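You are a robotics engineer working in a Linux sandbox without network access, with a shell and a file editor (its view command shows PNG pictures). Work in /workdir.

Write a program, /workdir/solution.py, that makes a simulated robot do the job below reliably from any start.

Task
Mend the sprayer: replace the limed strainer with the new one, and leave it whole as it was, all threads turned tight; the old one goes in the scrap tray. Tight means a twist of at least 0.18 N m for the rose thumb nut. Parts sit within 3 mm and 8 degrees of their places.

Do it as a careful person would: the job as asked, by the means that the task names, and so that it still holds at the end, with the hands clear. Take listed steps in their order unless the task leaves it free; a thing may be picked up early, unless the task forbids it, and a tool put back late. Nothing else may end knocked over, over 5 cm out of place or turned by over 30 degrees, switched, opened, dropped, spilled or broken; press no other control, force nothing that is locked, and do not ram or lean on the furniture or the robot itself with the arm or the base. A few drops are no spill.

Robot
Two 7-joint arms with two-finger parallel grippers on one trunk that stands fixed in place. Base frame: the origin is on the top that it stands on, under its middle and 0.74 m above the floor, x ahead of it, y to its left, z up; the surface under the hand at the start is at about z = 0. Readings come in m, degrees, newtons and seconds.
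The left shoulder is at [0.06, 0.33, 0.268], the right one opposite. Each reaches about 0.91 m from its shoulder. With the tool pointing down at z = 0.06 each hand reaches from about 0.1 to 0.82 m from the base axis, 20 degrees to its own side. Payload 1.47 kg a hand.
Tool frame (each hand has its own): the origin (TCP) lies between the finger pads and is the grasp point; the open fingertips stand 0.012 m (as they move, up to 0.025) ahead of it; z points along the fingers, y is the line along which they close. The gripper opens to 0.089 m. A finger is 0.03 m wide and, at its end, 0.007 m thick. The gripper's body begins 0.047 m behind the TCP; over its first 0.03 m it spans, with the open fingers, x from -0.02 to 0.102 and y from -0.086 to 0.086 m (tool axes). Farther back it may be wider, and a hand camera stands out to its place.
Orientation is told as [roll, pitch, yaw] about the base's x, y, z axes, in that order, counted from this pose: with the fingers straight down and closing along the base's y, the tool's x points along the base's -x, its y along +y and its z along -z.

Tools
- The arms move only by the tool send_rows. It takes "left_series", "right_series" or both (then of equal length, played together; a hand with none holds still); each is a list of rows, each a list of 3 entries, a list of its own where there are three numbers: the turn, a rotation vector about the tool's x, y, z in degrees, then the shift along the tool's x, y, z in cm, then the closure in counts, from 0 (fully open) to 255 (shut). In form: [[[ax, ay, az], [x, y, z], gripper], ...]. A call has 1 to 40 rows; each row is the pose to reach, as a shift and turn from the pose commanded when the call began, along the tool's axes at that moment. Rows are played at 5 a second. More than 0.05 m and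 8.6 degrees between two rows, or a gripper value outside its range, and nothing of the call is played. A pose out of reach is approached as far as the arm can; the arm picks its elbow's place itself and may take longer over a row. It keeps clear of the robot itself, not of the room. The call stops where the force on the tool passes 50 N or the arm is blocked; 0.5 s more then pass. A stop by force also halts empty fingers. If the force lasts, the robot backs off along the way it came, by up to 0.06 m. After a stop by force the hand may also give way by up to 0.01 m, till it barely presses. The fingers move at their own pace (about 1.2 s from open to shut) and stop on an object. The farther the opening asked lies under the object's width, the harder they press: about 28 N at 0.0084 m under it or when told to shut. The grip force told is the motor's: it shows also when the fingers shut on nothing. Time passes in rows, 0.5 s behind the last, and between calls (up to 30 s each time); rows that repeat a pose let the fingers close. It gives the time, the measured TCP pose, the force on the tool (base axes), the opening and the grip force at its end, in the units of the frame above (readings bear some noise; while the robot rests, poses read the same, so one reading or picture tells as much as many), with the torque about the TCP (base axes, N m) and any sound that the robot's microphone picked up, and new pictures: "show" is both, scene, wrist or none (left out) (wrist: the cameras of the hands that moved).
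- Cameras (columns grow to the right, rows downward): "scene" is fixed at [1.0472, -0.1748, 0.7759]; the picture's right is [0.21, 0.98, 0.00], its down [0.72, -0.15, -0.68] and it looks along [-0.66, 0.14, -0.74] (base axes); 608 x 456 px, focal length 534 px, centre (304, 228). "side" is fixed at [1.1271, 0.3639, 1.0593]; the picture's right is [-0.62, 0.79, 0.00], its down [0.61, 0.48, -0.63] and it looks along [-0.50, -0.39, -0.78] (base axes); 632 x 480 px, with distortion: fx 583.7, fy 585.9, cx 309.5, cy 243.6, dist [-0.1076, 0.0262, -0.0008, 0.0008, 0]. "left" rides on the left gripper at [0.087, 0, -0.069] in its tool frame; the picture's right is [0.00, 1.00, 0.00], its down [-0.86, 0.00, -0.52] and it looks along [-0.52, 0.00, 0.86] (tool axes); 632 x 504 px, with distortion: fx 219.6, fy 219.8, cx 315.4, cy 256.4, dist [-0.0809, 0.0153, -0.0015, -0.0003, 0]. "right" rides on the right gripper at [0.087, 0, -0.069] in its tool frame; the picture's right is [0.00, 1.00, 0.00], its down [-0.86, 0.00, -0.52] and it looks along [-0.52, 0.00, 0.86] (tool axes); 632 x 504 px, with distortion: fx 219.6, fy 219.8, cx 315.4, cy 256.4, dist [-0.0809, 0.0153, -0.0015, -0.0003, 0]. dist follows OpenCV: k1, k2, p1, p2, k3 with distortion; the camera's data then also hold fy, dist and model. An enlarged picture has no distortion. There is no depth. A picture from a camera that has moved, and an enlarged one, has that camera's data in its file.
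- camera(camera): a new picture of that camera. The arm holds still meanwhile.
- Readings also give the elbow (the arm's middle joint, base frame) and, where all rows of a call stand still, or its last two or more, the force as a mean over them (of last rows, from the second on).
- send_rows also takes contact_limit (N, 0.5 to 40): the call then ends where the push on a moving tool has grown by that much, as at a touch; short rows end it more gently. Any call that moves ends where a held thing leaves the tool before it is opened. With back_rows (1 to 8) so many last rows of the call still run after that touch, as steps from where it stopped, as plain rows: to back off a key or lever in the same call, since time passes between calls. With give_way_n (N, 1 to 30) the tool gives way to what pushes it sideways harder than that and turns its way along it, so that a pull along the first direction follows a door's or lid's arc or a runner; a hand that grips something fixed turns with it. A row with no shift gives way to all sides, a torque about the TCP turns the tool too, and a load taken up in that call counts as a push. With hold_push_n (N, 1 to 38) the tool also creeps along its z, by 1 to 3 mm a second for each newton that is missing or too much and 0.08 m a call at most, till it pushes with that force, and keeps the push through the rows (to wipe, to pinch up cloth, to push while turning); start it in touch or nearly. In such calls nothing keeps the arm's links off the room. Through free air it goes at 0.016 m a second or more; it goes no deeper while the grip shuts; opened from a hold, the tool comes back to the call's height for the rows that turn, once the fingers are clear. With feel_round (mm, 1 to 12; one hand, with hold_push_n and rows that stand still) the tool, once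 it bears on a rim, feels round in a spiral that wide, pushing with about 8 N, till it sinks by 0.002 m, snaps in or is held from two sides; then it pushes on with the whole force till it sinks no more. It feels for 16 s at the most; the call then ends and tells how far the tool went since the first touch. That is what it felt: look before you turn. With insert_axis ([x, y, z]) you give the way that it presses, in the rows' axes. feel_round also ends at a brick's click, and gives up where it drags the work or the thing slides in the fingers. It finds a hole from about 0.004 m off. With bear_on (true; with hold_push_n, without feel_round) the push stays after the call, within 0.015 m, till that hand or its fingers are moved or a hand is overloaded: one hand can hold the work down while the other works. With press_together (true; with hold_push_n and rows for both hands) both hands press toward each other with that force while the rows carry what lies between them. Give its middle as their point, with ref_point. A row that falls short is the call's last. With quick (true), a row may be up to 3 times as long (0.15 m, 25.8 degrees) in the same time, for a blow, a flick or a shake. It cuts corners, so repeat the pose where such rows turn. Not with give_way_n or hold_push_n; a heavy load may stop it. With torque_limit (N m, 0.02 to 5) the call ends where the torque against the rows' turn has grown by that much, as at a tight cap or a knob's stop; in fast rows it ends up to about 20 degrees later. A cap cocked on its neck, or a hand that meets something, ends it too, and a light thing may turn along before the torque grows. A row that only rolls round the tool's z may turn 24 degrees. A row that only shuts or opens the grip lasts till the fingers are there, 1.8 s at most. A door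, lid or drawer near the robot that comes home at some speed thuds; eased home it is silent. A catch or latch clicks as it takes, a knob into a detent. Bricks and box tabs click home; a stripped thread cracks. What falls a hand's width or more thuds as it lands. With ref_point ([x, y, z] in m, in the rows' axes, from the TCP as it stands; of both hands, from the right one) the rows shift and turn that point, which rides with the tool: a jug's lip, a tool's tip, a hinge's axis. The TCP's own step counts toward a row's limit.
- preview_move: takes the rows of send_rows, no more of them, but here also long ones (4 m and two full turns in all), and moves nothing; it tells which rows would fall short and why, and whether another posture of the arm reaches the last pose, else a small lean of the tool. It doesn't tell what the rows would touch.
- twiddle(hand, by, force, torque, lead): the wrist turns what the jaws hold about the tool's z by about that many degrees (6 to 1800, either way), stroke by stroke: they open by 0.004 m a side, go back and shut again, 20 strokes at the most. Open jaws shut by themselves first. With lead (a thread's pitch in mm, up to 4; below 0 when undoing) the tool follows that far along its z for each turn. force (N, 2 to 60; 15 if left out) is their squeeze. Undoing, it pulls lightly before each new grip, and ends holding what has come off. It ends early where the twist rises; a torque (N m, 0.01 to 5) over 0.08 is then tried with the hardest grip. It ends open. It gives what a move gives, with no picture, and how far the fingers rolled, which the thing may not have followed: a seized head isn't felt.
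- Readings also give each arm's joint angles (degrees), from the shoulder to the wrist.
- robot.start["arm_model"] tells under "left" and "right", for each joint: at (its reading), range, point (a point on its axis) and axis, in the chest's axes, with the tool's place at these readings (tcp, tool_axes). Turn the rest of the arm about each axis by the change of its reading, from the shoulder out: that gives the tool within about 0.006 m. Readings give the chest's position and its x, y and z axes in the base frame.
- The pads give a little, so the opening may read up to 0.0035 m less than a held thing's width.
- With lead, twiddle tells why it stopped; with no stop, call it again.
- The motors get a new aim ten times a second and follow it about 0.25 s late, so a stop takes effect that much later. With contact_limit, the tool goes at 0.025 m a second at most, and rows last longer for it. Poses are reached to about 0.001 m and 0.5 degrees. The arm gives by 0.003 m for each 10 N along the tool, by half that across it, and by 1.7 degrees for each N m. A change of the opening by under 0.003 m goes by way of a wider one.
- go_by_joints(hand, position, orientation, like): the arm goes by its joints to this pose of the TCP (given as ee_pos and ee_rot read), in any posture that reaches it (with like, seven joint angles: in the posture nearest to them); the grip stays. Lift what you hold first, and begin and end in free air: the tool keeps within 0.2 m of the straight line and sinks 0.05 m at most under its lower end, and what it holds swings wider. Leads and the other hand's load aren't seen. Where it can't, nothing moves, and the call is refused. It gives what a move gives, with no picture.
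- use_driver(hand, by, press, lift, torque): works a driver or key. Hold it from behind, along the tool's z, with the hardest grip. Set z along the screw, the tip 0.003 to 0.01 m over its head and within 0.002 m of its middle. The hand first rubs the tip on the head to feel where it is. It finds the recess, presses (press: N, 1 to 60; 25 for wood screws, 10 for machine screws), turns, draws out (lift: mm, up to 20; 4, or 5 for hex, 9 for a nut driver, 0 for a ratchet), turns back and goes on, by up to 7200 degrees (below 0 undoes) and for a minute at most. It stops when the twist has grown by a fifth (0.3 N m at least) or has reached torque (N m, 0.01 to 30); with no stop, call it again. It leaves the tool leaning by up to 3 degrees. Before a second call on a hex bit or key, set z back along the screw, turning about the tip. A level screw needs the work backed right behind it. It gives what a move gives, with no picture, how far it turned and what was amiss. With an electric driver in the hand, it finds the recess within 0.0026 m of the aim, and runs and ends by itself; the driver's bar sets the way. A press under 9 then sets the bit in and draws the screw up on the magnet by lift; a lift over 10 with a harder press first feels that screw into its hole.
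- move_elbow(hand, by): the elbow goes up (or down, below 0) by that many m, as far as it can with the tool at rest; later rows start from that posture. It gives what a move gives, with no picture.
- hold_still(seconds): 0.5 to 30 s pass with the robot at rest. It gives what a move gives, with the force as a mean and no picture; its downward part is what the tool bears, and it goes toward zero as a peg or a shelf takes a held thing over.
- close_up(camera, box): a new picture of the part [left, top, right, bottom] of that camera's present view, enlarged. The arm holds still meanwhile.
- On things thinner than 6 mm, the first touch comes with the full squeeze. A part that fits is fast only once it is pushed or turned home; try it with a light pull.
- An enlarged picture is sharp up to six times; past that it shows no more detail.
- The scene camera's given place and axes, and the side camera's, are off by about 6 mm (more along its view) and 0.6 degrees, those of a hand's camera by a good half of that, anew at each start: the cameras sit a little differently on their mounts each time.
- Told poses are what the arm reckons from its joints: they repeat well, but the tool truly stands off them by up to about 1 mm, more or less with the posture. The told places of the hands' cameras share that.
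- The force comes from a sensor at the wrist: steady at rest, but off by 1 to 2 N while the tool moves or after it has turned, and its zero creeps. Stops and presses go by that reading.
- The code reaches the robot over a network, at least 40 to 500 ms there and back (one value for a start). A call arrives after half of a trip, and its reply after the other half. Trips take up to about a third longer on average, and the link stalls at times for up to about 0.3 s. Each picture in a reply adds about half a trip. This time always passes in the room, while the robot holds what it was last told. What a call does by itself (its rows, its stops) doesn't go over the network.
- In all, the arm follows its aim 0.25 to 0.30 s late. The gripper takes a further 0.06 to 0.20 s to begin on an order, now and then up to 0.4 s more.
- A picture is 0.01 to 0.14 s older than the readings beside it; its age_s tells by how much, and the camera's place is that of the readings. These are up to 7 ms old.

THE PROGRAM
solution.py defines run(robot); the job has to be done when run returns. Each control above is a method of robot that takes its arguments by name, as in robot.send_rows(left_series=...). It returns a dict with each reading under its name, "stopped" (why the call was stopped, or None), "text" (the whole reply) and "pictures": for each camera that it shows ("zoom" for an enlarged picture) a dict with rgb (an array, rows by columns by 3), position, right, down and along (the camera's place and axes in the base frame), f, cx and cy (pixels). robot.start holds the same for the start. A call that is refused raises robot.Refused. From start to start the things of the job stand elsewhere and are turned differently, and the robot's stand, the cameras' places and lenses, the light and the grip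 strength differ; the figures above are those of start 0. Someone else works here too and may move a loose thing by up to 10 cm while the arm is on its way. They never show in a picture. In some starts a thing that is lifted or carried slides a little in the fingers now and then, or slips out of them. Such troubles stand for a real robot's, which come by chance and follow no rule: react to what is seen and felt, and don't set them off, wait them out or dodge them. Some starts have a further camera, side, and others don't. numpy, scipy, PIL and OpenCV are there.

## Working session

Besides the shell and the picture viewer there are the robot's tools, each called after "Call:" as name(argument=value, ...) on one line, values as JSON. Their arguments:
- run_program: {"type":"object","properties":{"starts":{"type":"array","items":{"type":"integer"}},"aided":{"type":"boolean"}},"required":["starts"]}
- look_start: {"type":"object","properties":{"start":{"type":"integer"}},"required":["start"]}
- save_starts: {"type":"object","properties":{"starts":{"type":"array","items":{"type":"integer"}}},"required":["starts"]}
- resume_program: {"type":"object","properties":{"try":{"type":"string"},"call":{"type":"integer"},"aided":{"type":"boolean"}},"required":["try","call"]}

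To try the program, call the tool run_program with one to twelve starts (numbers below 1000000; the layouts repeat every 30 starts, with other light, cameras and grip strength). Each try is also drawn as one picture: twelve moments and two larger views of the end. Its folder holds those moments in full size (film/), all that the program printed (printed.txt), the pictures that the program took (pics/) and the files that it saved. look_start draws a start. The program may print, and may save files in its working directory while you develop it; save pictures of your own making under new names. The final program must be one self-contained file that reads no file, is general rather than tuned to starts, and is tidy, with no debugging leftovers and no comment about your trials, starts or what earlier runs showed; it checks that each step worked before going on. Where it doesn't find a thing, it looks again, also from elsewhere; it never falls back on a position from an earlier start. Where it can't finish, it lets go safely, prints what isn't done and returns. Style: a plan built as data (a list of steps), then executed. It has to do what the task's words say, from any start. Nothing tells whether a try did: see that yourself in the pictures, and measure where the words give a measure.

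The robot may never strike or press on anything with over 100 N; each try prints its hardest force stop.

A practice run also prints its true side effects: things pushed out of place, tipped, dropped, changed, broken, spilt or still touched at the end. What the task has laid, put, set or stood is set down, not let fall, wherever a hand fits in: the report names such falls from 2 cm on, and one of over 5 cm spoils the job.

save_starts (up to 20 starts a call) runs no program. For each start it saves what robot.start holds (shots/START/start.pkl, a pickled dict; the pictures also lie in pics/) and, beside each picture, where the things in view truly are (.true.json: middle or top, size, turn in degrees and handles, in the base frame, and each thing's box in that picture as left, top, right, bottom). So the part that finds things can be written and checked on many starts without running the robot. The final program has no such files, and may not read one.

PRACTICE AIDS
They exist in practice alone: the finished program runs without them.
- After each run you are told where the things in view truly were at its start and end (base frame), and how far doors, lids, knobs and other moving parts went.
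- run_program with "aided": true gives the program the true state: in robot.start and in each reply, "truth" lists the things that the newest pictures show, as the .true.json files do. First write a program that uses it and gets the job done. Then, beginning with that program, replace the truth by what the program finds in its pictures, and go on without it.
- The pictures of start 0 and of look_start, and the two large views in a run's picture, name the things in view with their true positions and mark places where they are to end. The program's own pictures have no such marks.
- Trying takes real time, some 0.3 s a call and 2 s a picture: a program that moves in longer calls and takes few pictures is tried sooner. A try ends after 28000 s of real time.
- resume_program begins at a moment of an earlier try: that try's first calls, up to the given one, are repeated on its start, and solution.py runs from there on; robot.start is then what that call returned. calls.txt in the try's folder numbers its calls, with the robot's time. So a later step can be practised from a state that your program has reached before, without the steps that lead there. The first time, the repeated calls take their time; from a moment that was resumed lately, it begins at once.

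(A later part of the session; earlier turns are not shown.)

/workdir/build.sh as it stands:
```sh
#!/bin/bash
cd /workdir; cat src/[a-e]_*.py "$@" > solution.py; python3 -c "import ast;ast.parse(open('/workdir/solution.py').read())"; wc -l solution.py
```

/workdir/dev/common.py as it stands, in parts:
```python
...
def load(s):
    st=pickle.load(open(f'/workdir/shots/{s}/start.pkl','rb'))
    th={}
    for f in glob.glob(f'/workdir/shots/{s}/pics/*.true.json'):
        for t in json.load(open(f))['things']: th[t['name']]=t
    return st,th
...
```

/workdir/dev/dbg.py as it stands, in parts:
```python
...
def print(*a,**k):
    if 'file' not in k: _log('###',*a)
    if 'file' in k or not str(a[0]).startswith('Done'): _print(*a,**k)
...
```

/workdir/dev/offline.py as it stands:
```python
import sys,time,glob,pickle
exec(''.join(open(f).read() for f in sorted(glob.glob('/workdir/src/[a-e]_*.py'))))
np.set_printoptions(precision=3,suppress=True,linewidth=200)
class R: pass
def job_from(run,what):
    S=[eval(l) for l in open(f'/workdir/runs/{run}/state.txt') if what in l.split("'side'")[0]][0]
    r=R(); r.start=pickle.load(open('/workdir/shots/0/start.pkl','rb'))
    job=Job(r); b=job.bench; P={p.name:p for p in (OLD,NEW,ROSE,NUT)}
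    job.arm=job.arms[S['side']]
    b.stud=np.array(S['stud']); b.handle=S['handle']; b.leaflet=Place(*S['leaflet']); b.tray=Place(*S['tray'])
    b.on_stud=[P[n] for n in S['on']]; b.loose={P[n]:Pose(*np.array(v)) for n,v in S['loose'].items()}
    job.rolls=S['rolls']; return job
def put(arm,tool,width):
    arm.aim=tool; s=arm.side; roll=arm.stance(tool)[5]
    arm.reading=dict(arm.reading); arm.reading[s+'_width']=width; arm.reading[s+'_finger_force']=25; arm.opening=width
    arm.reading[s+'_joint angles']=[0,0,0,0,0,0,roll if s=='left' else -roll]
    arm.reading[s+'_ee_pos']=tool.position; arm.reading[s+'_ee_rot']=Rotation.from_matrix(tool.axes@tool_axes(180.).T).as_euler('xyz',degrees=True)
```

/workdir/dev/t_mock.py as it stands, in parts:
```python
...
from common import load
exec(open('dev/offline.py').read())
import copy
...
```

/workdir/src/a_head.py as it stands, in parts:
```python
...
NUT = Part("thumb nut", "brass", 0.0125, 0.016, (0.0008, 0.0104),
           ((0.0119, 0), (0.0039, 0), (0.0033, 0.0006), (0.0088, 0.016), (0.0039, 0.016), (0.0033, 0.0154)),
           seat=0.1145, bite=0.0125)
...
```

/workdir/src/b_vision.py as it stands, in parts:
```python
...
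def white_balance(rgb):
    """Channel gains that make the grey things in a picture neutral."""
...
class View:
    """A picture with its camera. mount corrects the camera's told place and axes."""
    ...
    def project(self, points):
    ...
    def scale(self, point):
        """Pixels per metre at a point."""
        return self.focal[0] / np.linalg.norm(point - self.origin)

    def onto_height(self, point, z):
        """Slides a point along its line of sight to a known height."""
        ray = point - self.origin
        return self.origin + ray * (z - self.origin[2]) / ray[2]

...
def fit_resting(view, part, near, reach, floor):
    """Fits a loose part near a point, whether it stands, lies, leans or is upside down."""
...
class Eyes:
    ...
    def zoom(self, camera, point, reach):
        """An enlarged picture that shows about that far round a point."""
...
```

Call:
run_program(starts=[50,51,52,53,54,55,56,57,58,59,4804,7757])

```text
start 50: the program ran to its end; ended at 525 s after 285 calls; force stops 0; side effects: none; picture: runs/026_start50/film.png
truly, at the start (base frame, m): new strainer middle [0.196, 0.257, 0.011], turned 110.0 degrees; spray rose middle [0.2, 0.15, 0.092], turned -180.0 degrees; rose thumb nut middle [0.2, 0.15, 0.116], turned -180.0 degrees; gun scrap top [0.063, -0.142, 0.004], turned -123.0 degrees; leaflet middle [0.483, 0.205, 0.133], turned -85.0 degrees
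truly, at the end (base frame, m): new strainer middle [0.2, 0.149, 0.092], turned 21.0 degrees; spray rose middle [0.2, 0.15, 0.092], turned -176.0 degrees; rose thumb nut middle [0.2, 0.15, 0.116], turned 160.0 degrees; limed strainer middle [0.084, -0.149, 0.015], turned 85.0 degrees; gun scrap top [0.063, -0.142, 0.004], turned -123.0 degrees; leaflet middle [0.483, 0.205, 0.133], turned -85.0 degrees; scrap tray middle [0.063, -0.142, 0.014], turned -123.0 degrees
Done: find the things on the bench.
Done: bring a hand over the sprayer.
Done: measure the sprayer.
Done: undo the thumb nut and lay it aside.
Done: lift the rose off and lay it aside.
Done: put the limed strainer in the scrap tray.
Done: put the new strainer on the stud.
Done: put the rose back.
Done: put the thumb nut back.
Done: run the thumb nut down its thread.
The thumb nut is down on the rose, turned to 0.26 N m.
Done: turn the thumb nut tight.
Done: take the hand clear.

start 51: the program ran to its end; ended at 507 s after 351 calls; force stops 0; side effects: none; picture: runs/026_start51/film.png
truly, at the start (base frame, m): new strainer middle [0.68, -0.029, 0.011], turned -138.0 degrees; spray rose middle [0.6, 0.05, 0.092], turned 90.0 degrees; rose thumb nut middle [0.6, 0.05, 0.116], turned 90.0 degrees; gun scrap top [0.33, 0.029, 0.004], turned -176.0 degrees; scrap tray middle [0.33, 0.029, 0.014], turned -176.0 degrees
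truly, at the end (base frame, m): new strainer middle [0.6, 0.051, 0.092], turned -124.0 degrees; spray rose middle [0.6, 0.051, 0.092], turned 91.0 degrees; rose thumb nut middle [0.6, 0.05, 0.116], turned -88.0 degrees; limed strainer middle [0.329, 0.031, 0.015], turned 92.0 degrees; gun scrap top [0.33, 0.029, 0.004], turned -176.0 degrees; leaflet middle [0.685, -0.226, 0.133], turned 176.0 degrees; scrap tray middle [0.33, 0.029, 0.014], turned -176.0 degrees
Done: find the things on the bench.
Done: bring a hand over the sprayer.
Done: measure the sprayer.
Done: undo the thumb nut and lay it aside.
Done: lift the rose off and lay it aside.
Done: put the limed strainer in the scrap tray.
Done: put the new strainer on the stud.
Done: put the rose back.
Setback while trying to put the thumb nut back: the thumb nut left the fingers.
Setback while trying to put the thumb nut back: the hand cannot get at the thumb nut.
Setback while trying to put the thumb nut back: the hand cannot get at the thumb nut.
Setback while trying to put the thumb nut back: the hand cannot get at the thumb nut.
Done: put the thumb nut back.
Done: run the thumb nut down its thread.
The thumb nut is down on the rose, turned to 0.27 N m.
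Done: turn the thumb nut tight.
Done: take the hand clear.

start 52: the program ran to its end; ended at 447 s after 274 calls; force stops 0; side effects: none; picture: runs/026_start52/film.png
truly, at the start (base frame, m): new strainer middle [0.404, -0.046, 0.011], turned 177.0 degrees; spray rose middle [0.5, -0.05, 0.092], turned -90.0 degrees; rose thumb nut middle [0.5, -0.05, 0.116], turned -90.0 degrees; gun scrap top [0.794, -0.01, 0.004], turned 3.0 degrees; leaflet middle [0.563, 0.288, 0.133], turned 1.0 degrees
truly, at the end (base frame, m): new strainer middle [0.501, -0.05, 0.092], turned 177.0 degrees; spray rose middle [0.5, -0.05, 0.092], turned -95.0 degrees; rose thumb nut middle [0.5, -0.05, 0.116], turned 162.0 degrees; limed strainer middle [0.796, -0.009, 0.015], turned 166.0 degrees; gun scrap top [0.795, -0.01, 0.004], turned 3.0 degrees; leaflet middle [0.563, 0.288, 0.133], turned 1.0 degrees
Done: find the things on the bench.
Done: bring a hand over the sprayer.
Done: measure the sprayer.
Done: undo the thumb nut and lay it aside.
Done: lift the rose off and lay it aside.
Done: put the limed strainer in the scrap tray.
Done: put the new strainer on the stud.
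Done: put the rose back.
Done: put the thumb nut back.
Done: run the thumb nut down its thread.
The thumb nut is down on the rose, turned to 0.27 N m.
Done: turn the thumb nut tight.
Done: take the hand clear.

start 53: the program ran to its end; ended at 606 s after 393 calls; force stops 0; side effects: none; picture: runs/026_start53/film.png
truly, at the start (base frame, m): new strainer middle [0.219, 0.063, 0.011], turned 4.0 degrees; spray rose middle [0.25, -0.1, 0.092], turned -180.0 degrees; rose thumb nut middle [0.25, -0.1, 0.116], turned -180.0 degrees; gun scrap top [0.227, -0.394, 0.004], turned -65.0 degrees; scrap tray middle [0.227, -0.394, 0.014], turned -65.0 degrees; leaflet middle [0.522, -0.203, 0.133], turned -80.0 degrees
truly, at the end (base frame, m): new strainer middle [0.251, -0.1, 0.092], turned -3.0 degrees; spray rose middle [0.25, -0.1, 0.092], turned -180.0 degrees; rose thumb nut middle [0.181, -0.099, 0.013], turned 134.0 degrees; limed strainer middle [0.226, -0.391, 0.015], turned 79.0 degrees; gun scrap top [0.228, -0.394, 0.004], turned -65.0 degrees; leaflet middle [0.522, -0.203, 0.133], turned -80.0 degrees; scrap tray middle [0.228, -0.394, 0.014], turned -65.0 degrees
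Done: find the things on the bench.
Done: bring a hand over the sprayer.
Done: measure the sprayer.
Setback while trying to undo the thumb nut and lay it aside: the thumb nut left the fingers.
Done: undo the thumb nut and lay it aside.
Done: lift the rose off and lay it aside.
Done: put the limed strainer in the scrap tray.
Done: put the new strainer on the stud.
Done: put the rose back.
Setback while trying to put the thumb nut back: the thumb nut left the fingers.
Setback while trying to put the thumb nut back: the thumb nut left the fingers.
Setback while trying to put the thumb nut back: the thumb nut is not seen clearly.
Setback while trying to put the thumb nut back: the hand cannot get at the thumb nut.
Setback while trying to put the thumb nut back: the hand cannot get at the thumb nut.
Setback while trying to put the thumb nut back: the hand cannot get at the thumb nut.
Setback while trying to put the thumb nut back: the hand cannot get at the thumb nut.
Setback while trying to put the thumb nut back: the hand cannot get at the thumb nut.
Not done: put the thumb nut back; run the thumb nut down its thread; turn the thumb nut tight.

start 54: the program ran to its end; ended at 435 s after 279 calls; force stops 0; side effects: none; picture: runs/026_start54/film.png
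truly, at the start (base frame, m): new strainer middle [0.354, -0.055, 0.011], turned -68.0 degrees; spray rose middle [0.5, -0.05, 0.092], turned -90.0 degrees; rose thumb nut middle [0.5, -0.05, 0.116], turned -90.0 degrees; gun scrap top [0.752, -0.158, 0.004], turned -36.0 degrees; leaflet middle [0.546, 0.162, 0.133], turned 3.0 degrees
truly, at the end (base frame, m): new strainer middle [0.499, -0.051, 0.092], turned -92.0 degrees; spray rose middle [0.5, -0.05, 0.092], turned -90.0 degrees; rose thumb nut middle [0.5, -0.05, 0.116], turned 164.0 degrees; limed strainer middle [0.737, -0.146, 0.015], turned -107.0 degrees; gun scrap top [0.752, -0.158, 0.004], turned -36.0 degrees; leaflet middle [0.546, 0.162, 0.133], turned 3.0 degrees; scrap tray middle [0.752, -0.158, 0.014], turned -36.0 degrees
Done: find the things on the bench.
Done: bring a hand over the sprayer.
Done: measure the sprayer.
Done: undo the thumb nut and lay it aside.
Done: lift the rose off and lay it aside.
Done: put the limed strainer in the scrap tray.
Done: put the new strainer on the stud.
Done: put the rose back.
Done: put the thumb nut back.
Done: run the thumb nut down its thread.
The thumb nut is down on the rose, turned to 0.29 N m.
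Done: turn the thumb nut tight.
Done: take the hand clear.

start 55: the program ran to its end; ended at 409 s after 266 calls; force stops 0; side effects: none; picture: runs/026_start55/film.png
truly, at the start (base frame, m): new strainer middle [0.26, 0.04, 0.011], turned -132.0 degrees; spray rose middle [0.4, -0.05, 0.092], turned -90.0 degrees; rose thumb nut middle [0.4, -0.05, 0.116], turned -90.0 degrees; gun scrap top [0.714, -0.136, 0.004], turned 4.0 degrees; leaflet middle [0.539, 0.255, 0.133], turned -15.0 degrees
truly, at the end (base frame, m): new strainer middle [0.4, -0.049, 0.092], turned -147.0 degrees; spray rose middle [0.4, -0.049, 0.092], turned -90.0 degrees; rose thumb nut middle [0.4, -0.05, 0.116], turned 161.0 degrees; limed strainer middle [0.715, -0.132, 0.015], turned -180.0 degrees; gun scrap top [0.714, -0.136, 0.004], turned 4.0 degrees; leaflet middle [0.539, 0.255, 0.133], turned -15.0 degrees
Done: find the things on the bench.
Done: bring a hand over the sprayer.
Done: measure the sprayer.
Done: undo the thumb nut and lay it aside.
Done: lift the rose off and lay it aside.
Done: put the limed strainer in the scrap tray.
Done: put the new strainer on the stud.
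Done: put the rose back.
Done: put the thumb nut back.
Done: run the thumb nut down its thread.
The thumb nut is down on the rose, turned to 0.28 N m.
Done: turn the thumb nut tight.
Done: take the hand clear.

start 56: the program ran to its end; ended at 535 s after 268 calls; force stops 0; side effects: none; picture: runs/026_start56/film.png
truly, at the start (base frame, m): new strainer middle [0.766, 0.045, 0.011], turned -108.0 degrees; spray rose middle [0.6, 0.05, 0.092], turned 90.0 degrees; rose thumb nut middle [0.6, 0.05, 0.116], turned 90.0 degrees; gun scrap top [0.295, 0.043, 0.004], turned -172.0 degrees; scrap tray middle [0.295, 0.043, 0.014], turned -172.0 degrees; leaflet middle [0.603, -0.192, 0.133], turned 168.0 degrees
truly, at the end (base frame, m): new strainer middle [0.6, 0.05, 0.092], turned -109.0 degrees; spray rose middle [0.601, 0.05, 0.092], turned 97.0 degrees; rose thumb nut middle [0.6, 0.05, 0.116], turned -14.0 degrees; limed strainer middle [0.295, 0.039, 0.015], turned -16.0 degrees; gun scrap top [0.295, 0.043, 0.004], turned -172.0 degrees; leaflet middle [0.603, -0.192, 0.133], turned 168.0 degrees; scrap tray middle [0.295, 0.043, 0.014], turned -172.0 degrees
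Done: find the things on the bench.
Done: bring a hand over the sprayer.
Done: measure the sprayer.
Done: undo the thumb nut and lay it aside.
Setback while trying to lift the rose off and lay it aside: the rose left the fingers.
Done: lift the rose off and lay it aside.
Done: put the limed strainer in the scrap tray.
Done: put the new strainer on the stud.
Done: put the rose back.
Done: put the thumb nut back.
Done: run the thumb nut down its thread.
The thumb nut is down on the rose, turned to 0.27 N m.
Done: turn the thumb nut tight.
Done: take the hand clear.

start 57: the program ran to its end; ended at 512 s after 268 calls; force stops 0; side effects: none; picture: runs/026_start57/film.png
truly, at the start (base frame, m): new strainer middle [0.218, -0.071, 0.011], turned 167.0 degrees; spray rose middle [0.25, -0.2, 0.092], turned -180.0 degrees; rose thumb nut middle [0.25, -0.2, 0.116], turned -180.0 degrees; gun scrap top [0.166, -0.543, 0.004], turned -91.0 degrees; leaflet middle [0.455, -0.279, 0.133], turned -79.0 degrees; scrap tray middle [0.166, -0.543, 0.014], turned -91.0 degrees
truly, at the end (base frame, m): new strainer middle [0.251, -0.2, 0.092], turned 137.0 degrees; spray rose middle [0.249, -0.2, 0.092], turned -180.0 degrees; rose thumb nut middle [0.25, -0.2, 0.116], turned 79.0 degrees; limed strainer middle [0.171, -0.543, 0.015], turned 60.0 degrees; gun scrap top [0.166, -0.543, 0.004], turned -91.0 degrees; leaflet middle [0.455, -0.279, 0.133], turned -79.0 degrees
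Done: find the things on the bench.
Done: bring a hand over the sprayer.
Done: measure the sprayer.
Done: undo the thumb nut and lay it aside.
Done: lift the rose off and lay it aside.
Done: put the limed strainer in the scrap tray.
Done: put the new strainer on the stud.
Done: put the rose back.
Done: put the thumb nut back.
Done: run the thumb nut down its thread.
The thumb nut is down on the rose, turned to 0.27 N m.
Done: turn the thumb nut tight.
Done: take the hand clear.

start 58: the program ran to its end; ended at 612 s after 392 calls; force stops 0; side effects: none; picture: runs/026_start58/film.png
truly, at the start (base frame, m): new strainer middle [0.842, 0.006, 0.011], turned 20.0 degrees; spray rose middle [0.6, 0.05, 0.092], turned 90.0 degrees; rose thumb nut middle [0.6, 0.05, 0.116], turned 90.0 degrees; gun scrap top [0.257, 0.072, 0.004], turned 170.0 degrees; scrap tray middle [0.257, 0.072, 0.014], turned 170.0 degrees; leaflet middle [0.633, -0.207, 0.133], turned 174.0 degrees
truly, at the end (base frame, m): spray rose middle [0.6, 0.051, 0.092], turned 90.0 degrees; rose thumb nut middle [0.6, 0.05, 0.116], turned 65.0 degrees; limed strainer middle [0.257, 0.075, 0.015], turned 67.0 degrees; gun scrap top [0.257, 0.072, 0.004], turned 170.0 degrees; leaflet middle [0.633, -0.207, 0.133], turned 174.0 degrees; scrap tray middle [0.257, 0.072, 0.014], turned 170.0 degrees
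Done: find the things on the bench.
Done: bring a hand over the sprayer.
Done: measure the sprayer.
Done: undo the thumb nut and lay it aside.
Done: lift the rose off and lay it aside.
Done: put the limed strainer in the scrap tray.
Done: put the new strainer on the stud.
Done: put the rose back.
Setback while trying to put the thumb nut back: the thumb nut left the fingers.
Setback while trying to put the thumb nut back: the thumb nut left the fingers.
Setback while trying to put the thumb nut back: the thumb nut left the fingers.
Done: put the thumb nut back.
Done: run the thumb nut down its thread.
The thumb nut is down on the rose, turned to 0.27 N m.
Done: turn the thumb nut tight.
Done: take the hand clear.

start 59: the program ran to its end; ended at 477 s after 310 calls; force stops 0; side effects: none; picture: runs/026_start59/film.png
truly, at the start (base frame, m): new strainer middle [0.691, 0.237, 0.011], turned -39.0 degrees; spray rose middle [0.6, 0.05, 0.092], turned 90.0 degrees; rose thumb nut middle [0.6, 0.05, 0.116], turned 90.0 degrees; gun scrap top [0.289, 0.106, 0.004], turned -154.0 degrees; leaflet middle [0.5, -0.138, 0.133], turned -178.0 degrees; scrap tray middle [0.289, 0.106, 0.014], turned -154.0 degrees
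truly, at the end (base frame, m): spray rose middle [0.6, 0.051, 0.092], turned 91.0 degrees; rose thumb nut middle [0.6, 0.05, 0.116], turned -31.0 degrees; limed strainer middle [0.29, 0.102, 0.015], turned -82.0 degrees; gun scrap top [0.289, 0.106, 0.004], turned -154.0 degrees; leaflet middle [0.5, -0.138, 0.133], turned -178.0 degrees; scrap tray middle [0.289, 0.106, 0.014], turned -154.0 degrees
Done: find the things on the bench.
Done: bring a hand over the sprayer.
Done: measure the sprayer.
Done: undo the thumb nut and lay it aside.
Done: lift the rose off and lay it aside.
Done: put the limed strainer in the scrap tray.
Setback while trying to put the new strainer on the stud: the new strainer left the fingers.
Done: put the new strainer on the stud.
Done: put the rose back.
Setback while trying to put the thumb nut back: the thumb nut left the fingers.
Done: put the thumb nut back.
Done: run the thumb nut down its thread.
The thumb nut is down on the rose, turned to 0.36 N m.
Done: turn the thumb nut tight.
Done: take the hand clear.

start 4804: the program ran to its end; ended at 463 s after 280 calls; force stops 0; side effects: none; picture: runs/026_start4804/film.png
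truly, at the start (base frame, m): new strainer middle [0.246, 0.141, 0.011], turned -67.0 degrees; spray rose middle [0.2, 0.05, 0.092], turned -180.0 degrees; rose thumb nut middle [0.2, 0.05, 0.116], turned -180.0 degrees; gun scrap top [0.254, -0.271, 0.004], turned -76.0 degrees; leaflet middle [0.496, 0.052, 0.133], turned -100.0 degrees; scrap tray middle [0.254, -0.271, 0.014], turned -76.0 degrees
truly, at the end (base frame, m): spray rose middle [0.2, 0.051, 0.092], turned 180.0 degrees; rose thumb nut middle [0.2, 0.05, 0.116], turned 69.0 degrees; limed strainer middle [0.259, -0.269, 0.015], turned 127.0 degrees; gun scrap top [0.254, -0.271, 0.004], turned -76.0 degrees; leaflet middle [0.496, 0.052, 0.133], turned -100.0 degrees
Done: find the things on the bench.
Done: bring a hand over the sprayer.
Done: measure the sprayer.
Done: undo the thumb nut and lay it aside.
Done: lift the rose off and lay it aside.
Done: put the limed strainer in the scrap tray.
Done: put the new strainer on the stud.
Done: put the rose back.
Done: put the thumb nut back.
Done: run the thumb nut down its thread.
The thumb nut is down on the rose, turned to 0.30 N m.
Done: turn the thumb nut tight.
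Done: take the hand clear.

start 7757: the program ran to its end; ended at 450 s after 284 calls; force stops 0; side effects: none; picture: runs/026_start7757/film.png
truly, at the start (base frame, m): new strainer middle [0.302, 0.221, 0.011], turned 31.0 degrees; spray rose middle [0.248, 0.177, 0.092], turned 135.0 degrees; rose thumb nut middle [0.248, 0.177, 0.116], turned 135.0 degrees; gun scrap top [0.093, -0.145, 0.004], turned -123.0 degrees; leaflet middle [0.493, 0.047, 0.133], turned -148.0 degrees
truly, at the end (base frame, m): new strainer middle [0.248, 0.177, 0.092], turned -20.0 degrees; spray rose middle [0.247, 0.177, 0.092], turned 135.0 degrees; rose thumb nut middle [0.248, 0.177, 0.116], turned 29.0 degrees; limed strainer middle [0.094, -0.143, 0.015], turned 44.0 degrees; gun scrap top [0.093, -0.145, 0.004], turned -123.0 degrees; leaflet middle [0.493, 0.047, 0.133], turned -148.0 degrees
Done: find the things on the bench.
Done: bring a hand over the sprayer.
Done: measure the sprayer.
Done: undo the thumb nut and lay it aside.
Done: lift the rose off and lay it aside.
Done: put the limed strainer in the scrap tray.
Setback while trying to put the new strainer on the stud: the fingers did not get hold of the new strainer.
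Done: put the new strainer on the stud.
Done: put the rose back.
Done: put the thumb nut back.
Done: run the thumb nut down its thread.
The thumb nut is down on the rose, turned to 0.28 N m.
Done: turn the thumb nut tight.
Done: take the hand clear.
```

View /workdir/runs/026_start53/film.png

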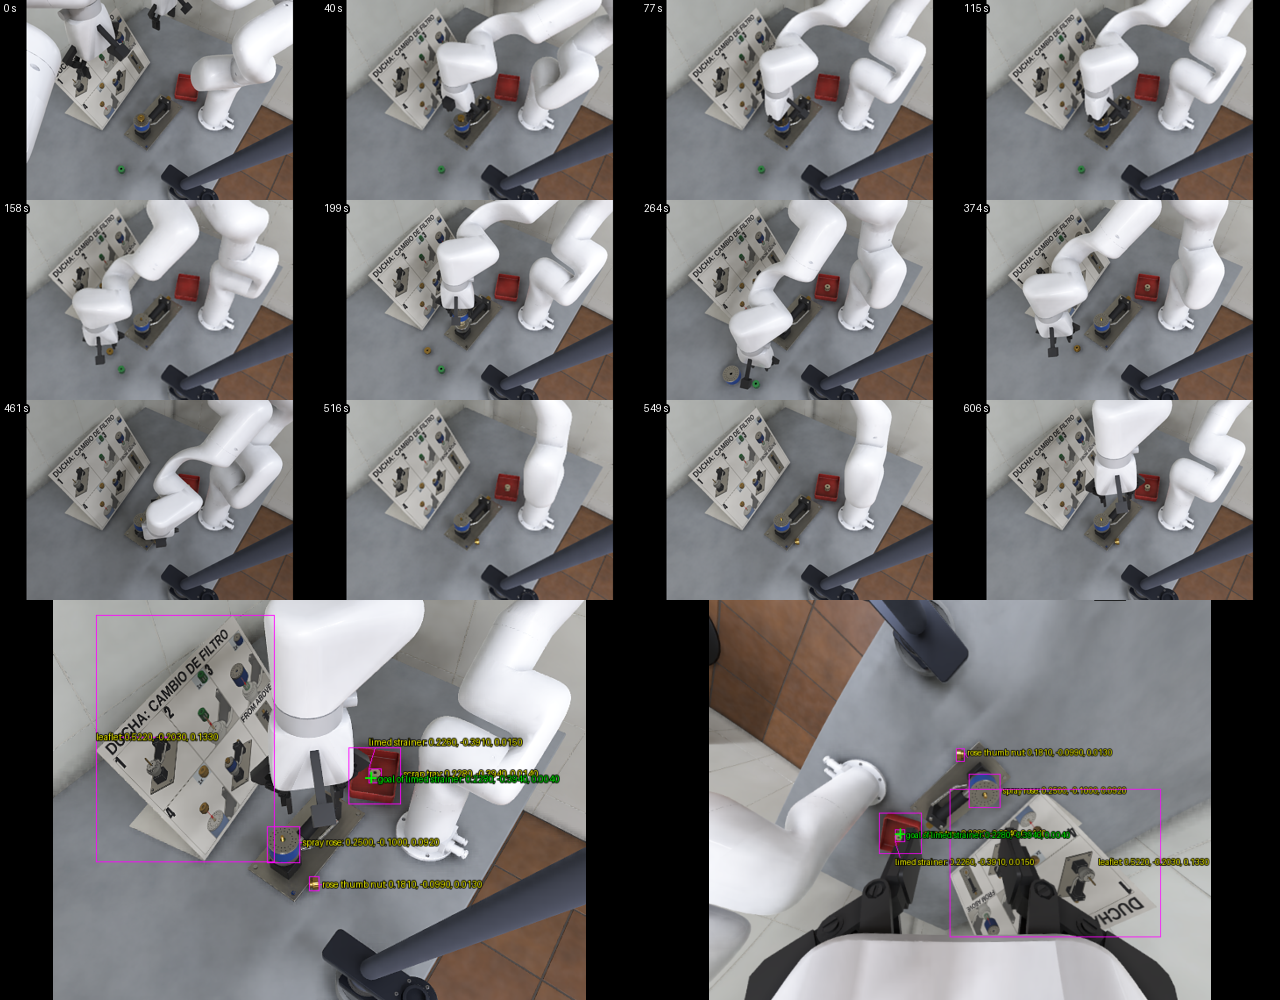

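```bash
cd /workdir && cp solution.py dev/solution_026.py && ./build.sh dev/dbg.py
```

```text
2017 solution.py
```

Call:
run_program(starts=[53,51], aided=true)

```text
start 53: the program ran to its end; ended at 455 s after 282 calls; force stops 0; side effects: none; picture: runs/027_start53/film.png
truly, at the start (base frame, m): new strainer middle [0.219, 0.063, 0.011], turned 4.0 degrees; spray rose middle [0.25, -0.1, 0.092], turned -180.0 degrees; rose thumb nut middle [0.25, -0.1, 0.116], turned -180.0 degrees; gun scrap top [0.227, -0.394, 0.004], turned -65.0 degrees; scrap tray middle [0.227, -0.394, 0.014], turned -65.0 degrees; leaflet middle [0.522, -0.203, 0.133], turned -80.0 degrees
truly, at the end (base frame, m): new strainer middle [0.25, -0.099, 0.092], turned -11.0 degrees; spray rose middle [0.25, -0.099, 0.092], turned -179.0 degrees; rose thumb nut middle [0.25, -0.1, 0.116], turned 67.0 degrees; limed strainer middle [0.228, -0.391, 0.015], turned 9.0 degrees; gun scrap top [0.228, -0.394, 0.004], turned -65.0 degrees; leaflet middle [0.522, -0.203, 0.133], turned -80.0 degrees; scrap tray middle [0.228, -0.394, 0.014], turned -65.0 degrees
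Setback while trying to put the rose back: the rose left the fingers.
The thumb nut is down on the rose, turned to 0.26 N m.
cpu 27

start 51: the program ran to its end; ended at 421 s after 262 calls; force stops 0; side effects: none; picture: runs/027_start51/film.png
truly, at the start (base frame, m): new strainer middle [0.68, -0.029, 0.011], turned -138.0 degrees; spray rose middle [0.6, 0.05, 0.092], turned 90.0 degrees; rose thumb nut middle [0.6, 0.05, 0.116], turned 90.0 degrees; gun scrap top [0.33, 0.029, 0.004], turned -176.0 degrees; scrap tray middle [0.33, 0.029, 0.014], turned -176.0 degrees
truly, at the end (base frame, m): new strainer middle [0.6, 0.05, 0.092], turned -123.0 degrees; spray rose middle [0.6, 0.05, 0.092], turned 90.0 degrees; rose thumb nut middle [0.6, 0.05, 0.116], turned -19.0 degrees; limed strainer middle [0.331, 0.03, 0.015], turned 108.0 degrees; gun scrap top [0.33, 0.029, 0.004], turned -176.0 degrees; leaflet middle [0.685, -0.226, 0.133], turned 176.0 degrees; scrap tray middle [0.33, 0.029, 0.014], turned -176.0 degrees
The thumb nut is down on the rose, turned to 0.26 N m.
cpu 18
```

```bash
cd /workdir && sed -n '240,400p' runs/026_start53/calls.txt | cut -c1-60 | awk '{printf "%s | ", $0} END{print ""}' | sed -e 's/  */ /g' | cut -c1-6000; ls dev; ls shots | tr '\n' ' '
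```

```text
240 365.7 s send_rows | 241 367.2 s send_rows | 242 369.2 s send_rows | 243 370.7 s send_rows | 244 372.2 s send_rows | 245 373.4 s hold_still | 246 373.5 s camera | 247 373.7 s camera | 248 373.8 s camera | 249 374.1 s close_up | 250 374.6 s preview_move | 251 376.1 s send_rows | 252 377.3 s hold_still | 253 377.4 s close_up | 254 378.0 s preview_move | 255 379.6 s send_rows | 256 380.9 s hold_still | 257 380.9 s close_up | 258 381.7 s preview_move | 259 383.3 s send_rows | 260 384.5 s hold_still | 261 384.6 s close_up | 262 385.9 s send_rows | 263 389.0 s send_rows | 264 390.7 s send_rows | 265 392.8 s send_rows | 266 394.0 s hold_still | 267 394.1 s close_up | 268 394.5 s camera | 269 394.7 s camera | 270 394.9 s camera | 271 396.6 s preview_move | 272 402.0 s send_rows | 273 403.4 s send_rows | 274 404.9 s send_rows | 275 406.1 s hold_still | 276 406.4 s camera | 277 406.5 s camera | 278 406.7 s camera | 279 406.9 s close_up | 280 408.8 s preview_move | 281 411.1 s send_rows | 282 412.0 s move_elbow | 283 413.2 s hold_still | 284 413.5 s close_up | 285 415.4 s preview_move | 286 417.9 s send_rows | 287 419.3 s move_elbow | 288 420.5 s hold_still | 289 420.6 s close_up | 290 422.9 s preview_move | 291 430.6 s send_rows | 292 432.4 s move_elbow | 293 433.6 s hold_still | 294 433.7 s close_up | 295 435.9 s preview_move | 296 443.3 s send_rows | 297 444.3 s move_elbow | 298 445.5 s hold_still | 299 445.6 s close_up | 300 447.4 s preview_move | 301 450.6 s send_rows | 302 451.8 s hold_still | 303 451.9 s close_up | 304 452.6 s preview_move | 305 456.6 s send_rows | 306 457.6 s move_elbow | 307 458.9 s hold_still | 308 459.0 s close_up | 309 461.1 s camera | 310 461.3 s camera | 311 461.5 s camera | 312 461.7 s close_up | 313 463.6 s preview_move | 314 465.7 s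 send_rows | 315 466.6 s move_elbow | 316 467.9 s hold_still | 317 467.9 s close_up | 318 469.7 s preview_move | 319 475.6 s send_rows | 320 476.7 s move_elbow | 321 477.9 s hold_still | 322 478.1 s close_up | 323 480.4 s preview_move | 324 487.5 s send_rows | 325 488.5 s move_elbow | 326 489.7 s hold_still | 327 489.8 s camera | 328 489.9 s camera | 329 490.1 s camera | 330 490.4 s close_up | 331 492.6 s preview_move | 332 498.4 s send_rows | 333 499.6 s move_elbow | 334 500.8 s hold_still | 335 500.9 s close_up | 336 502.8 s preview_move | 337 504.5 s send_rows | 338 505.7 s hold_still | 339 505.8 s close_up | 340 508.3 s preview_move | 341 515.4 s send_rows | 342 516.3 s move_elbow | 343 517.5 s hold_still | 344 517.7 s camera | 345 517.8 s camera | 346 518.0 s camera | 347 518.2 s close_up | 348 520.5 s preview_move | 349 528.2 s send_rows | 350 529.5 s hold_still | 351 529.6 s close_up | 352 531.1 s preview_move | 353 534.8 s send_rows | 354 536.0 s move_elbow | 355 537.2 s hold_still | 356 537.3 s close_up | 357 539.6 s preview_move | 358 546.7 s send_rows | 359 547.7 s move_elbow | 360 548.9 s hold_still | 361 549.0 s camera | 362 549.1 s camera | 363 549.3 s camera | 364 549.6 s close_up | 365 551.6 s preview_move | 366 558.7 s send_rows | 367 559.9 s hold_still | 368 560.0 s close_up | 369 562.0 s preview_move | 370 565.5 s send_rows | 371 566.6 s hold_still | 372 566.8 s close_up | 373 568.6 s preview_move | 374 576.1 s send_rows | 375 577.1 s move_elbow | 376 578.3 s hold_still | 377 578.4 s camera | 378 578.6 s camera | 379 578.8 s camera | 380 579.0 s close_up | 381 581.3 s preview_move | 382 589.3 s send_rows | 383 590.5 s hold_still | 384 590.6 s close_up | 385 592.1 s preview_move | 386 597.9 s send_rows | 387 598.9 s move_elbow | 388 600.1 s hold_still |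 389 600.2 s close_up | 390 603.1 s send_rows | 391 603.2 s preview_move | 392 605.3 s send_rows | 393 606.4 s move_elbow | 
cal0.npy
cases.py
common.py
dbg.py
e1.py
e2.py
e3.py
e4.py
e5.py
e6.py
ed.py
fk.py
lib0.py
m2.py
meas.py
offline.py
resume.py
solution_025.py
solution_026.py
stress.py
t77.py
t_aim.py
t_bend.py
t_bias.py
t_cam.py
t_cam2.py
t_cases.py
t_coarse.py
t_elbow.py
t_false.py
t_flip.py
t_geo.py
t_geom.py
t_handle.py
t_mock.py
t_plan.py
t_tray.py
t_twist.py
0 1 10 11 12 13 14 15 16 17 18 19 2 3 4 5 6 7 8 9 
```

Call:
save_starts(starts=[20,21,22,23,24,25,26,27,28,29,53])

```text
shots/20: start.pkl, pics/000_scene.true.json, pics/000_right.true.json, pics/000_left.true.json, pics/000_side.true.json
shots/21: start.pkl, pics/000_scene.true.json, pics/000_right.true.json, pics/000_left.true.json, pics/000_side.true.json
shots/22: start.pkl, pics/000_scene.true.json, pics/000_right.true.json, pics/000_left.true.json, pics/000_side.true.json
shots/23: start.pkl, pics/000_scene.true.json, pics/000_right.true.json, pics/000_left.true.json, pics/000_side.true.json
shots/24: start.pkl, pics/000_scene.true.json, pics/000_right.true.json, pics/000_left.true.json, pics/000_side.true.json
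shots/25: start.pkl, pics/000_scene.true.json, pics/000_right.true.json, pics/000_left.true.json, pics/000_side.true.json
shots/26: start.pkl, pics/000_scene.true.json, pics/000_right.true.json, pics/000_left.true.json, pics/000_side.true.json
shots/27: start.pkl, pics/000_scene.true.json, pics/000_right.true.json, pics/000_left.true.json, pics/000_side.true.json
shots/28: start.pkl, pics/000_scene.true.json, pics/000_right.true.json, pics/000_left.true.json, pics/000_side.true.json
shots/29: start.pkl, pics/000_scene.true.json, pics/000_right.true.json, pics/000_left.true.json, pics/000_side.true.json
shots/53: start.pkl, pics/000_scene.true.json, pics/000_right.true.json, pics/000_left.true.json, pics/000_side.true.json
```

```bash
cd /workdir && cat dev/resume.py; cat dev/common.py; cat dev/stress.py | head -60; ls runs/026_start53/pics | grep zoom.png | tail -24 | tr '\n' ' '; f=$(ls runs/026_start53/pics/*zoom.json | tail -1); cat $f | tr -d ' \n' | cut -c1-600
```

```text
def _make_job(robot,S):
    pics={}
    for c in S['gains']: pics[c]=robot.camera(camera=c)['pictures'][c]
    robot.start=dict(robot.hold_still(seconds=0.5),pictures=pics)
    job=Job(robot); b=job.bench; P={p.name:p for p in (OLD,NEW,ROSE,NUT)}
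    job.arm=job.arms[S['side']]; robot.h=S['side']
    b.stud=np.array(S['stud']); b.handle=S['handle']; b.leaflet=Place(*S['leaflet']); b.tray=Place(*S['tray'])
    b.on_stud=[P[n] for n in S['on']]; b.loose={P[n]:Pose(*np.array(v)) for n,v in S['loose'].items()}
    job.eyes.mounts[S['side']]=np.array(S['mount']); job.rolls=tuple(S['rolls']); job.arm.opening=S['opening']
    job.eyes.gains={k:np.array(v,np.float32) for k,v in S['gains'].items()}; job.overviews=job.eyes.first_views()
    return job
import json,pickle,glob,numpy as np,cv2
from PIL import Image
def load(s):
    st=pickle.load(open(f'/workdir/shots/{s}/start.pkl','rb'))
    th={}
    for f in glob.glob(f'/workdir/shots/{s}/pics/*.true.json'):
        for t in json.load(open(f))['things']: th[t['name']]=t
    return st,th
def proj(c,P):
    P=np.asarray(P,float)
    q=(P-c['position'])@np.array([c['right'],c['down'],c['along']]).T
    z=np.maximum(q[...,2],1e-3); x=q[...,0]/z; y=q[...,1]/z
    k=c.get('dist',np.zeros(5)); r2=x*x+y*y; g=1+k[0]*r2+k[1]*r2*r2
    xd=x*g+2*k[2]*x*y+k[3]*(r2+2*x*x); yd=y*g+k[2]*(r2+2*y*y)+2*k[3]*x*y
    return np.stack([xd*c['f']+c['cx']-.5,yd*c.get('fy',c['f'])+c['cy']-.5],-1)
def warp(c,P):
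    u=proj(c,P).astype(np.float32)
    return cv2.remap(c['rgb'],u[...,0],u[...,1],cv2.INTER_LINEAR)
def rz(d):
    a=np.radians(d); return np.array([[np.cos(a),-np.sin(a),0],[np.sin(a),np.cos(a),0],[0,0,1]])

def _stress(job,robot,parts,count,seed):
    rng=np.random.default_rng(seed); arm=job.arm; tr=(Setback,robot.Refused); parts=list(parts)
    for k in range(count):
        if not parts: break
        part=parts[(k//3)%len(parts)]
        if arm.load and arm.load.part is not part: _carry(Step('aside',Job.lay_aside,(arm.load.part,)),job,tr)
        def get(job):
            job.take_upright(part,0); job.carry_to_stud()
        if not _carry(Step('get',get),job,tr): print('LOST',part.name); parts.remove(part); continue
        way=heading(rng.uniform(0,360)); d=rng.uniform(0.02,0.1)
        tools=arm.line(arm.aim.shifted(way*d),0.018)
        try:
            arm.follow(tools); arm.release(2*part.radius+0.006); arm.settle()
        except Setback as e: print('drop',e)
        t,n=_S['t'],_S['n']; robot.camera(camera='scene')
        name={'rose':'spray rose','thumb nut':'rose thumb nut'}.get(part.name,part.name)
        tru=_S['truth'].get(name)
        ok=_carry(Step('recover',get),job,tr)
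        print('DROP',k,'call',n,part.name,'->',seen_from(Place(*job.bench.stud[:2],job.bench.handle),tru[0]).round(3),'tilt',tru[1],'ok' if ok else 'FAILED',round(_S['t']-t),'s')
        if not ok:
            parts.remove(part); _carry(Step('go',Job.let_go),job,tr); _carry(Step('w',Job.withdraw),job,tr)
297_zoom.png 304_zoom.png 316_zoom.png 321_zoom.png 326_zoom.png 332_zoom.png 337_zoom.png 341_zoom.png 347_zoom.png 351_zoom.png 356_zoom.png 361_zoom.png 370_zoom.png 375_zoom.png 379_zoom.png 388_zoom.png 392_zoom.png 397_zoom.png 406_zoom.png 410_zoom.png 414_zoom.png 423_zoom.png 427_zoom.png 432_zoom.png {"position":[0.0973,-0.0146,0.1307],"right":[0.7038,0.7104,-0.0014],"down":[0.4914,-0.4853,0.7232],"along":[0.5131,-0.5096,-0.6906],"f":981.4,"cx":308.2,"cy":289.7,"age_s":0.023}
```

```bash
cd /workdir && cat > dev/t53.py <<'E'
import sys,json; sys.path.insert(0,'dev')
from common import load
exec(open('dev/offline.py').read())
st,th=load(53); g={k:white_balance(p['rgb']) for k,p in st['pictures'].items()}
ims=[]
for f in sorted(glob.glob('runs/026_start53/pics/*zoom.png'))[-22:]:
    p=json.load(open(f[:-3]+'json')); p['rgb']=cv2.imread(f)[...,::-1]; p['position']=np.array(p['position'])
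    cam=min(('scene','side'),key=lambda c:np.linalg.norm(st['pictures'][c]['position']-p['position']))
    if np.linalg.norm(st['pictures'][cam]['position']-p['position'])>.01: cam='right'
    v=View(cam,p,g[cam],np.zeros(6)); near=v.onto_height(v.origin+v.axes[:,2],.0125)
    fit=fit_resting(v,NUT,near,0.024,0.0)
    print(f[-12:-9],cam,p['position'],fit.pose.centre,fit.pose.axis.round(2),round(fit.edge,2),round(fit.colour,2))
    c=v.project(fit.pose.centre); s=v.scale(fit.pose.centre)*0.025
    M=np.array([[110/s,0,110-c[0]*110/s],[0,110/s,110-c[1]*110/s]]); im=cv2.warpAffine(cv2.imread(f),M,(220,220)); cv2.putText(im,f[-12:-9],(3,15),0,.5,(0,255,255)); ims.append(im)
ims+= [ims[0]*0]*2
cv2.imwrite('/tmp/n53.png',np.vstack([np.hstack(ims[i:i+6]) for i in range(0,24,6)]))
E
python3 dev/t53.py
```

```text
316 side [ 0.074 -0.886  0.591] [ 0.241 -0.018  0.018] [-0.99  0.16 -0.07] 0.09 0.03
321 right [ 0.149 -0.092  0.24 ] [ 0.302 -0.058  0.013] [-0.26  0.97 -0.  ] 0.0 0.03
326 right [ 0.116 -0.034  0.154] [ 0.184 -0.106 -0.008] [ 0.48 -0.51  0.72] 0.29 0.49
332 right [ 0.226 -0.145  0.161] [ 0.179 -0.1    0.013] [ 0.77  0.64 -0.  ] 0.24 0.83
337 right [ 0.112 -0.026  0.114] [ 0.179 -0.089  0.014] [-0.47  0.63 -0.62] 0.27 0.4
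341 right [ 0.227 -0.024  0.154] [ 0.179 -0.103  0.013] [-0.72 -0.7  -0.  ] 0.45 0.98
347 right [ 0.217 -0.14   0.175] [ 0.17  -0.09  -0.043] [-0.35  0.1  -0.93] 0.3 0.73
351 side [ 0.074 -0.886  0.591] [ 0.248 -0.013  0.012] [ 0.97 -0.24 -0.  ] 0.08 0.03
356 right [ 0.151 -0.092  0.24 ] [0.085 0.058 0.013] [ 0.87  0.5  -0.  ] 0.0 0.03
361 right [ 0.117 -0.033  0.154] [ 0.212 -0.129 -0.063] [ 0.42 -0.48  0.77] 0.41 0.78
370 side [ 0.074 -0.886  0.591] [ 0.242 -0.021  0.019] [-0.98  0.21  0.  ] 0.08 0.03
375 right [ 0.149 -0.091  0.24 ] [ 0.214 -0.194  0.013] [ 0.87  0.5  -0.  ] 0.0 0.03
379 right [ 0.117 -0.033  0.154] [ 0.204 -0.124 -0.03 ] [ 0.63 -0.68  0.38] 0.32 0.9
388 side [ 0.074 -0.886  0.591] [ 0.238 -0.046  0.036] [ 0.98 -0.21  0.  ] 0.09 0.03
392 right [ 0.151 -0.09   0.239] [ 0.003 -0.125  0.012] [ 0.26 -0.97 -0.  ] 0.0 0.03
397 right [ 0.118 -0.033  0.154] [ 0.198 -0.117 -0.036] [ 0.46 -0.46  0.76] 0.35 0.77
406 side [ 0.074 -0.886  0.591] [ 0.247 -0.027  0.022] [-0.89  0.41  0.23] 0.07 0.03
410 right [ 0.15  -0.09   0.239] [ 0.069 -0.234  0.012] [ 0.87 -0.5  -0.  ] 0.0 0.03
414 right [ 0.098 -0.015  0.13 ] [ 0.211 -0.128 -0.037] [-0.37  0.42 -0.82] 0.31 0.67
423 side [ 0.074 -0.886  0.591] [ 0.243 -0.017  0.016] [-0.98  0.21  0.  ] 0.09 0.03
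427 right [ 0.15  -0.091  0.24 ] [ 0.018 -0.067  0.013] [-0.26 -0.97 -0.  ] 0.0 0.03
432 right [ 0.097 -0.015  0.131] [ 0.188 -0.073  0.039] [0.66 0.02 0.75] 0.34 0.03
```

View /tmp/n53.png

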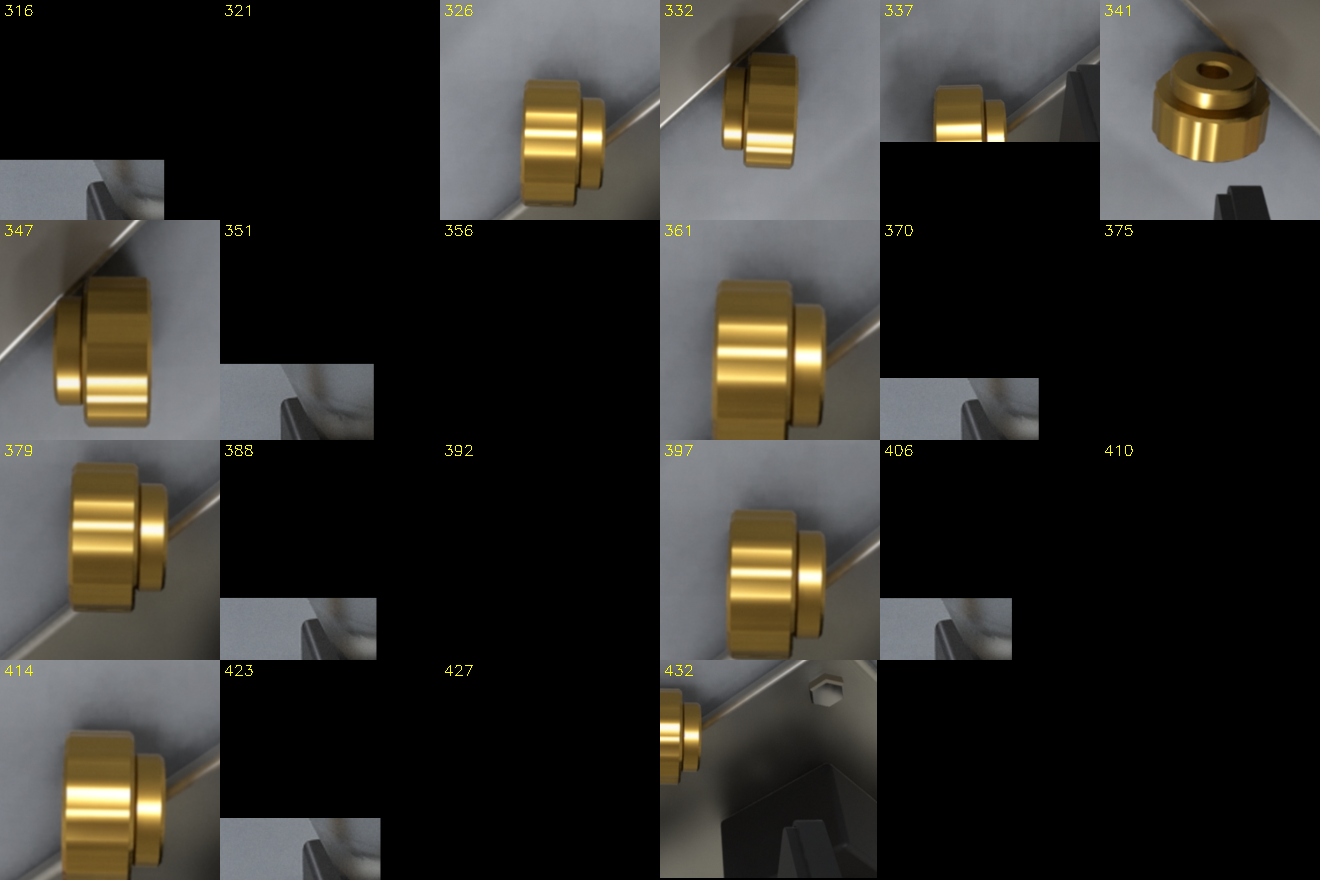

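```bash
cd /workdir && cat dev/cases.py dev/t_cases.py; ls runs | sed 's/_start.*//' | uniq -c | tr '\n' ' '; ls runs/*/cases.pkl | wc -l; du -sh runs
```

```text
import sys,pickle,glob
exec(''.join(open(f'/workdir/src/{n}.py').read() for n in ('a_head','b_vision','c_bench','d_arm','e_job')))
np.set_printoptions(precision=4,suppress=True,linewidth=200)
PARTS={p.name:p for p in (OLD,NEW,ROSE,NUT,STUD)}
TN={'limed strainer':'limed strainer','new strainer':'new strainer','rose':'spray rose','thumb nut':'rose thumb nut'}
def cases(run):
    with open(f'/workdir/runs/{run}/cases.pkl','rb') as f:
        while True:
            try: yield pickle.load(f)
            except EOFError: return
def thaw(v):
    if isinstance(v,tuple) and v and isinstance(v[0],str):
        if v[0]=='view': return View(v[1],dict(v[2],rgb=cv2.imdecode(v[2]['rgb'],1)),v[3],v[4])
        if v[0]=='part': return PARTS[v[1]]
        if v[0]=='pose': return Pose(*v[1:])
    return v
def draw(view,part=None,pose=None,label=''):
    im=np.ascontiguousarray(np.clip(view.image*255,0,255).astype(np.uint8))
    if pose is not None:
        sight=view.origin-pose.centre; rise=sight@pose.axis; near=unit(sight-rise*pose.axis)
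        F=np.stack([near,np.cross(pose.axis,near),pose.axis])
        P,_,N=outline(part)[0]; P=P[np.sum(unit(F@sight-P)[:,None]*N,2).max(1)>0.12]
        for p in view.project(pose.centre+P@F): cv2.circle(im,tuple(int(round(v)) for v in p),2,(255,0,255),-1)
    cv2.putText(im,label,(5,22),0,0.75,(255,255,0),2)
    return im
def sheet(ims,cols=4,w=380,out='/workdir/pics/m.png'):
    h=int(w*0.8); rows=-(-len(ims)//cols); S=np.zeros((rows*h,cols*w,3),np.uint8)
    for k,im in enumerate(ims):
        s=min(w/im.shape[1],h/im.shape[0]); r=cv2.resize(im,(int(im.shape[1]*s),int(im.shape[0]*s)),interpolation=cv2.INTER_AREA)
        S[k//cols*h:k//cols*h+r.shape[0],k%cols*w:k%cols*w+r.shape[1]]=r
    cv2.imwrite(out,S[...,::-1])
if __name__=='__main__':
    ims=[]
    for spec in sys.argv[1:]:
        run,ns=spec.split(':'); ns=[int(n) for n in ns.split(',')]
        for c in cases(run):
            if c['n'] in ns:
                a=[thaw(v) for v in c['args']]
                try: fit=globals()[c['f']](*a)
                except Exception as e: print('ERR',e); ims.append(draw(a[0],label=str(c['n']))); continue
                print(run,c['n'],c['f'],a[1].name,fit,c['truth'].get(TN.get(a[1].name)))
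                ims.append(draw(a[0],a[1],fit.pose,f"{c['n']} e{fit.edge:.2f} c{fit.colour:.2f}"))
    sheet(ims)
import sys,time; runs=sys.argv[1:]; sys.argv=['x']
__name__='m'
exec(open('dev/cases.py').read())
import collections
st=collections.defaultdict(list)
for run in runs:
  for c in cases(run):
    a=[thaw(v) for v in c['args']]; part=a[1]
    if part is STUD or not np.any(c['args'][0][4]): continue
    t=time.time(); fit=globals()[c['f']](*a); t=time.time()-t
    tr=c['truth'].get(TN[part.name])
    mid=fit.pose.centre-(part.height/2-part.waist)*fit.pose.axis
    err=np.linalg.norm(mid-tr[0])*1000; terr=abs(angle_between(fit.pose.axis,UP)-tr[1])
    st[c['f'],part.name].append((fit.edge,fit.colour,err,t))
    if err>1.8 or terr>4 or not fit.good: print(run,c['n'],c['f'],part.name,'e%.2f c%.2f err %.1f tilt %.0f'%(fit.edge,fit.colour,err,terr),mid,tr)
for k,v in st.items():
    v=np.array(v); print(k,len(v),'edge',v[:,0].min().round(2),v[:,0].mean().round(2),'col',v[:,1].min().round(2),'err',v[:,2].mean().round(1),v[:,2].max().round(1),'t',v[:,3].max().round(1))
      1 002       1 003       1 004       1 005       1 006       1 007       6 008       1 009       6 010       1 011       6 012       6 013       8 014       1 015       1 016       1 017       1 018       5 019       9 020      12 021      12 022       6 023      10 024      10 025      12 026       2 027 92
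5.3G	runs
```

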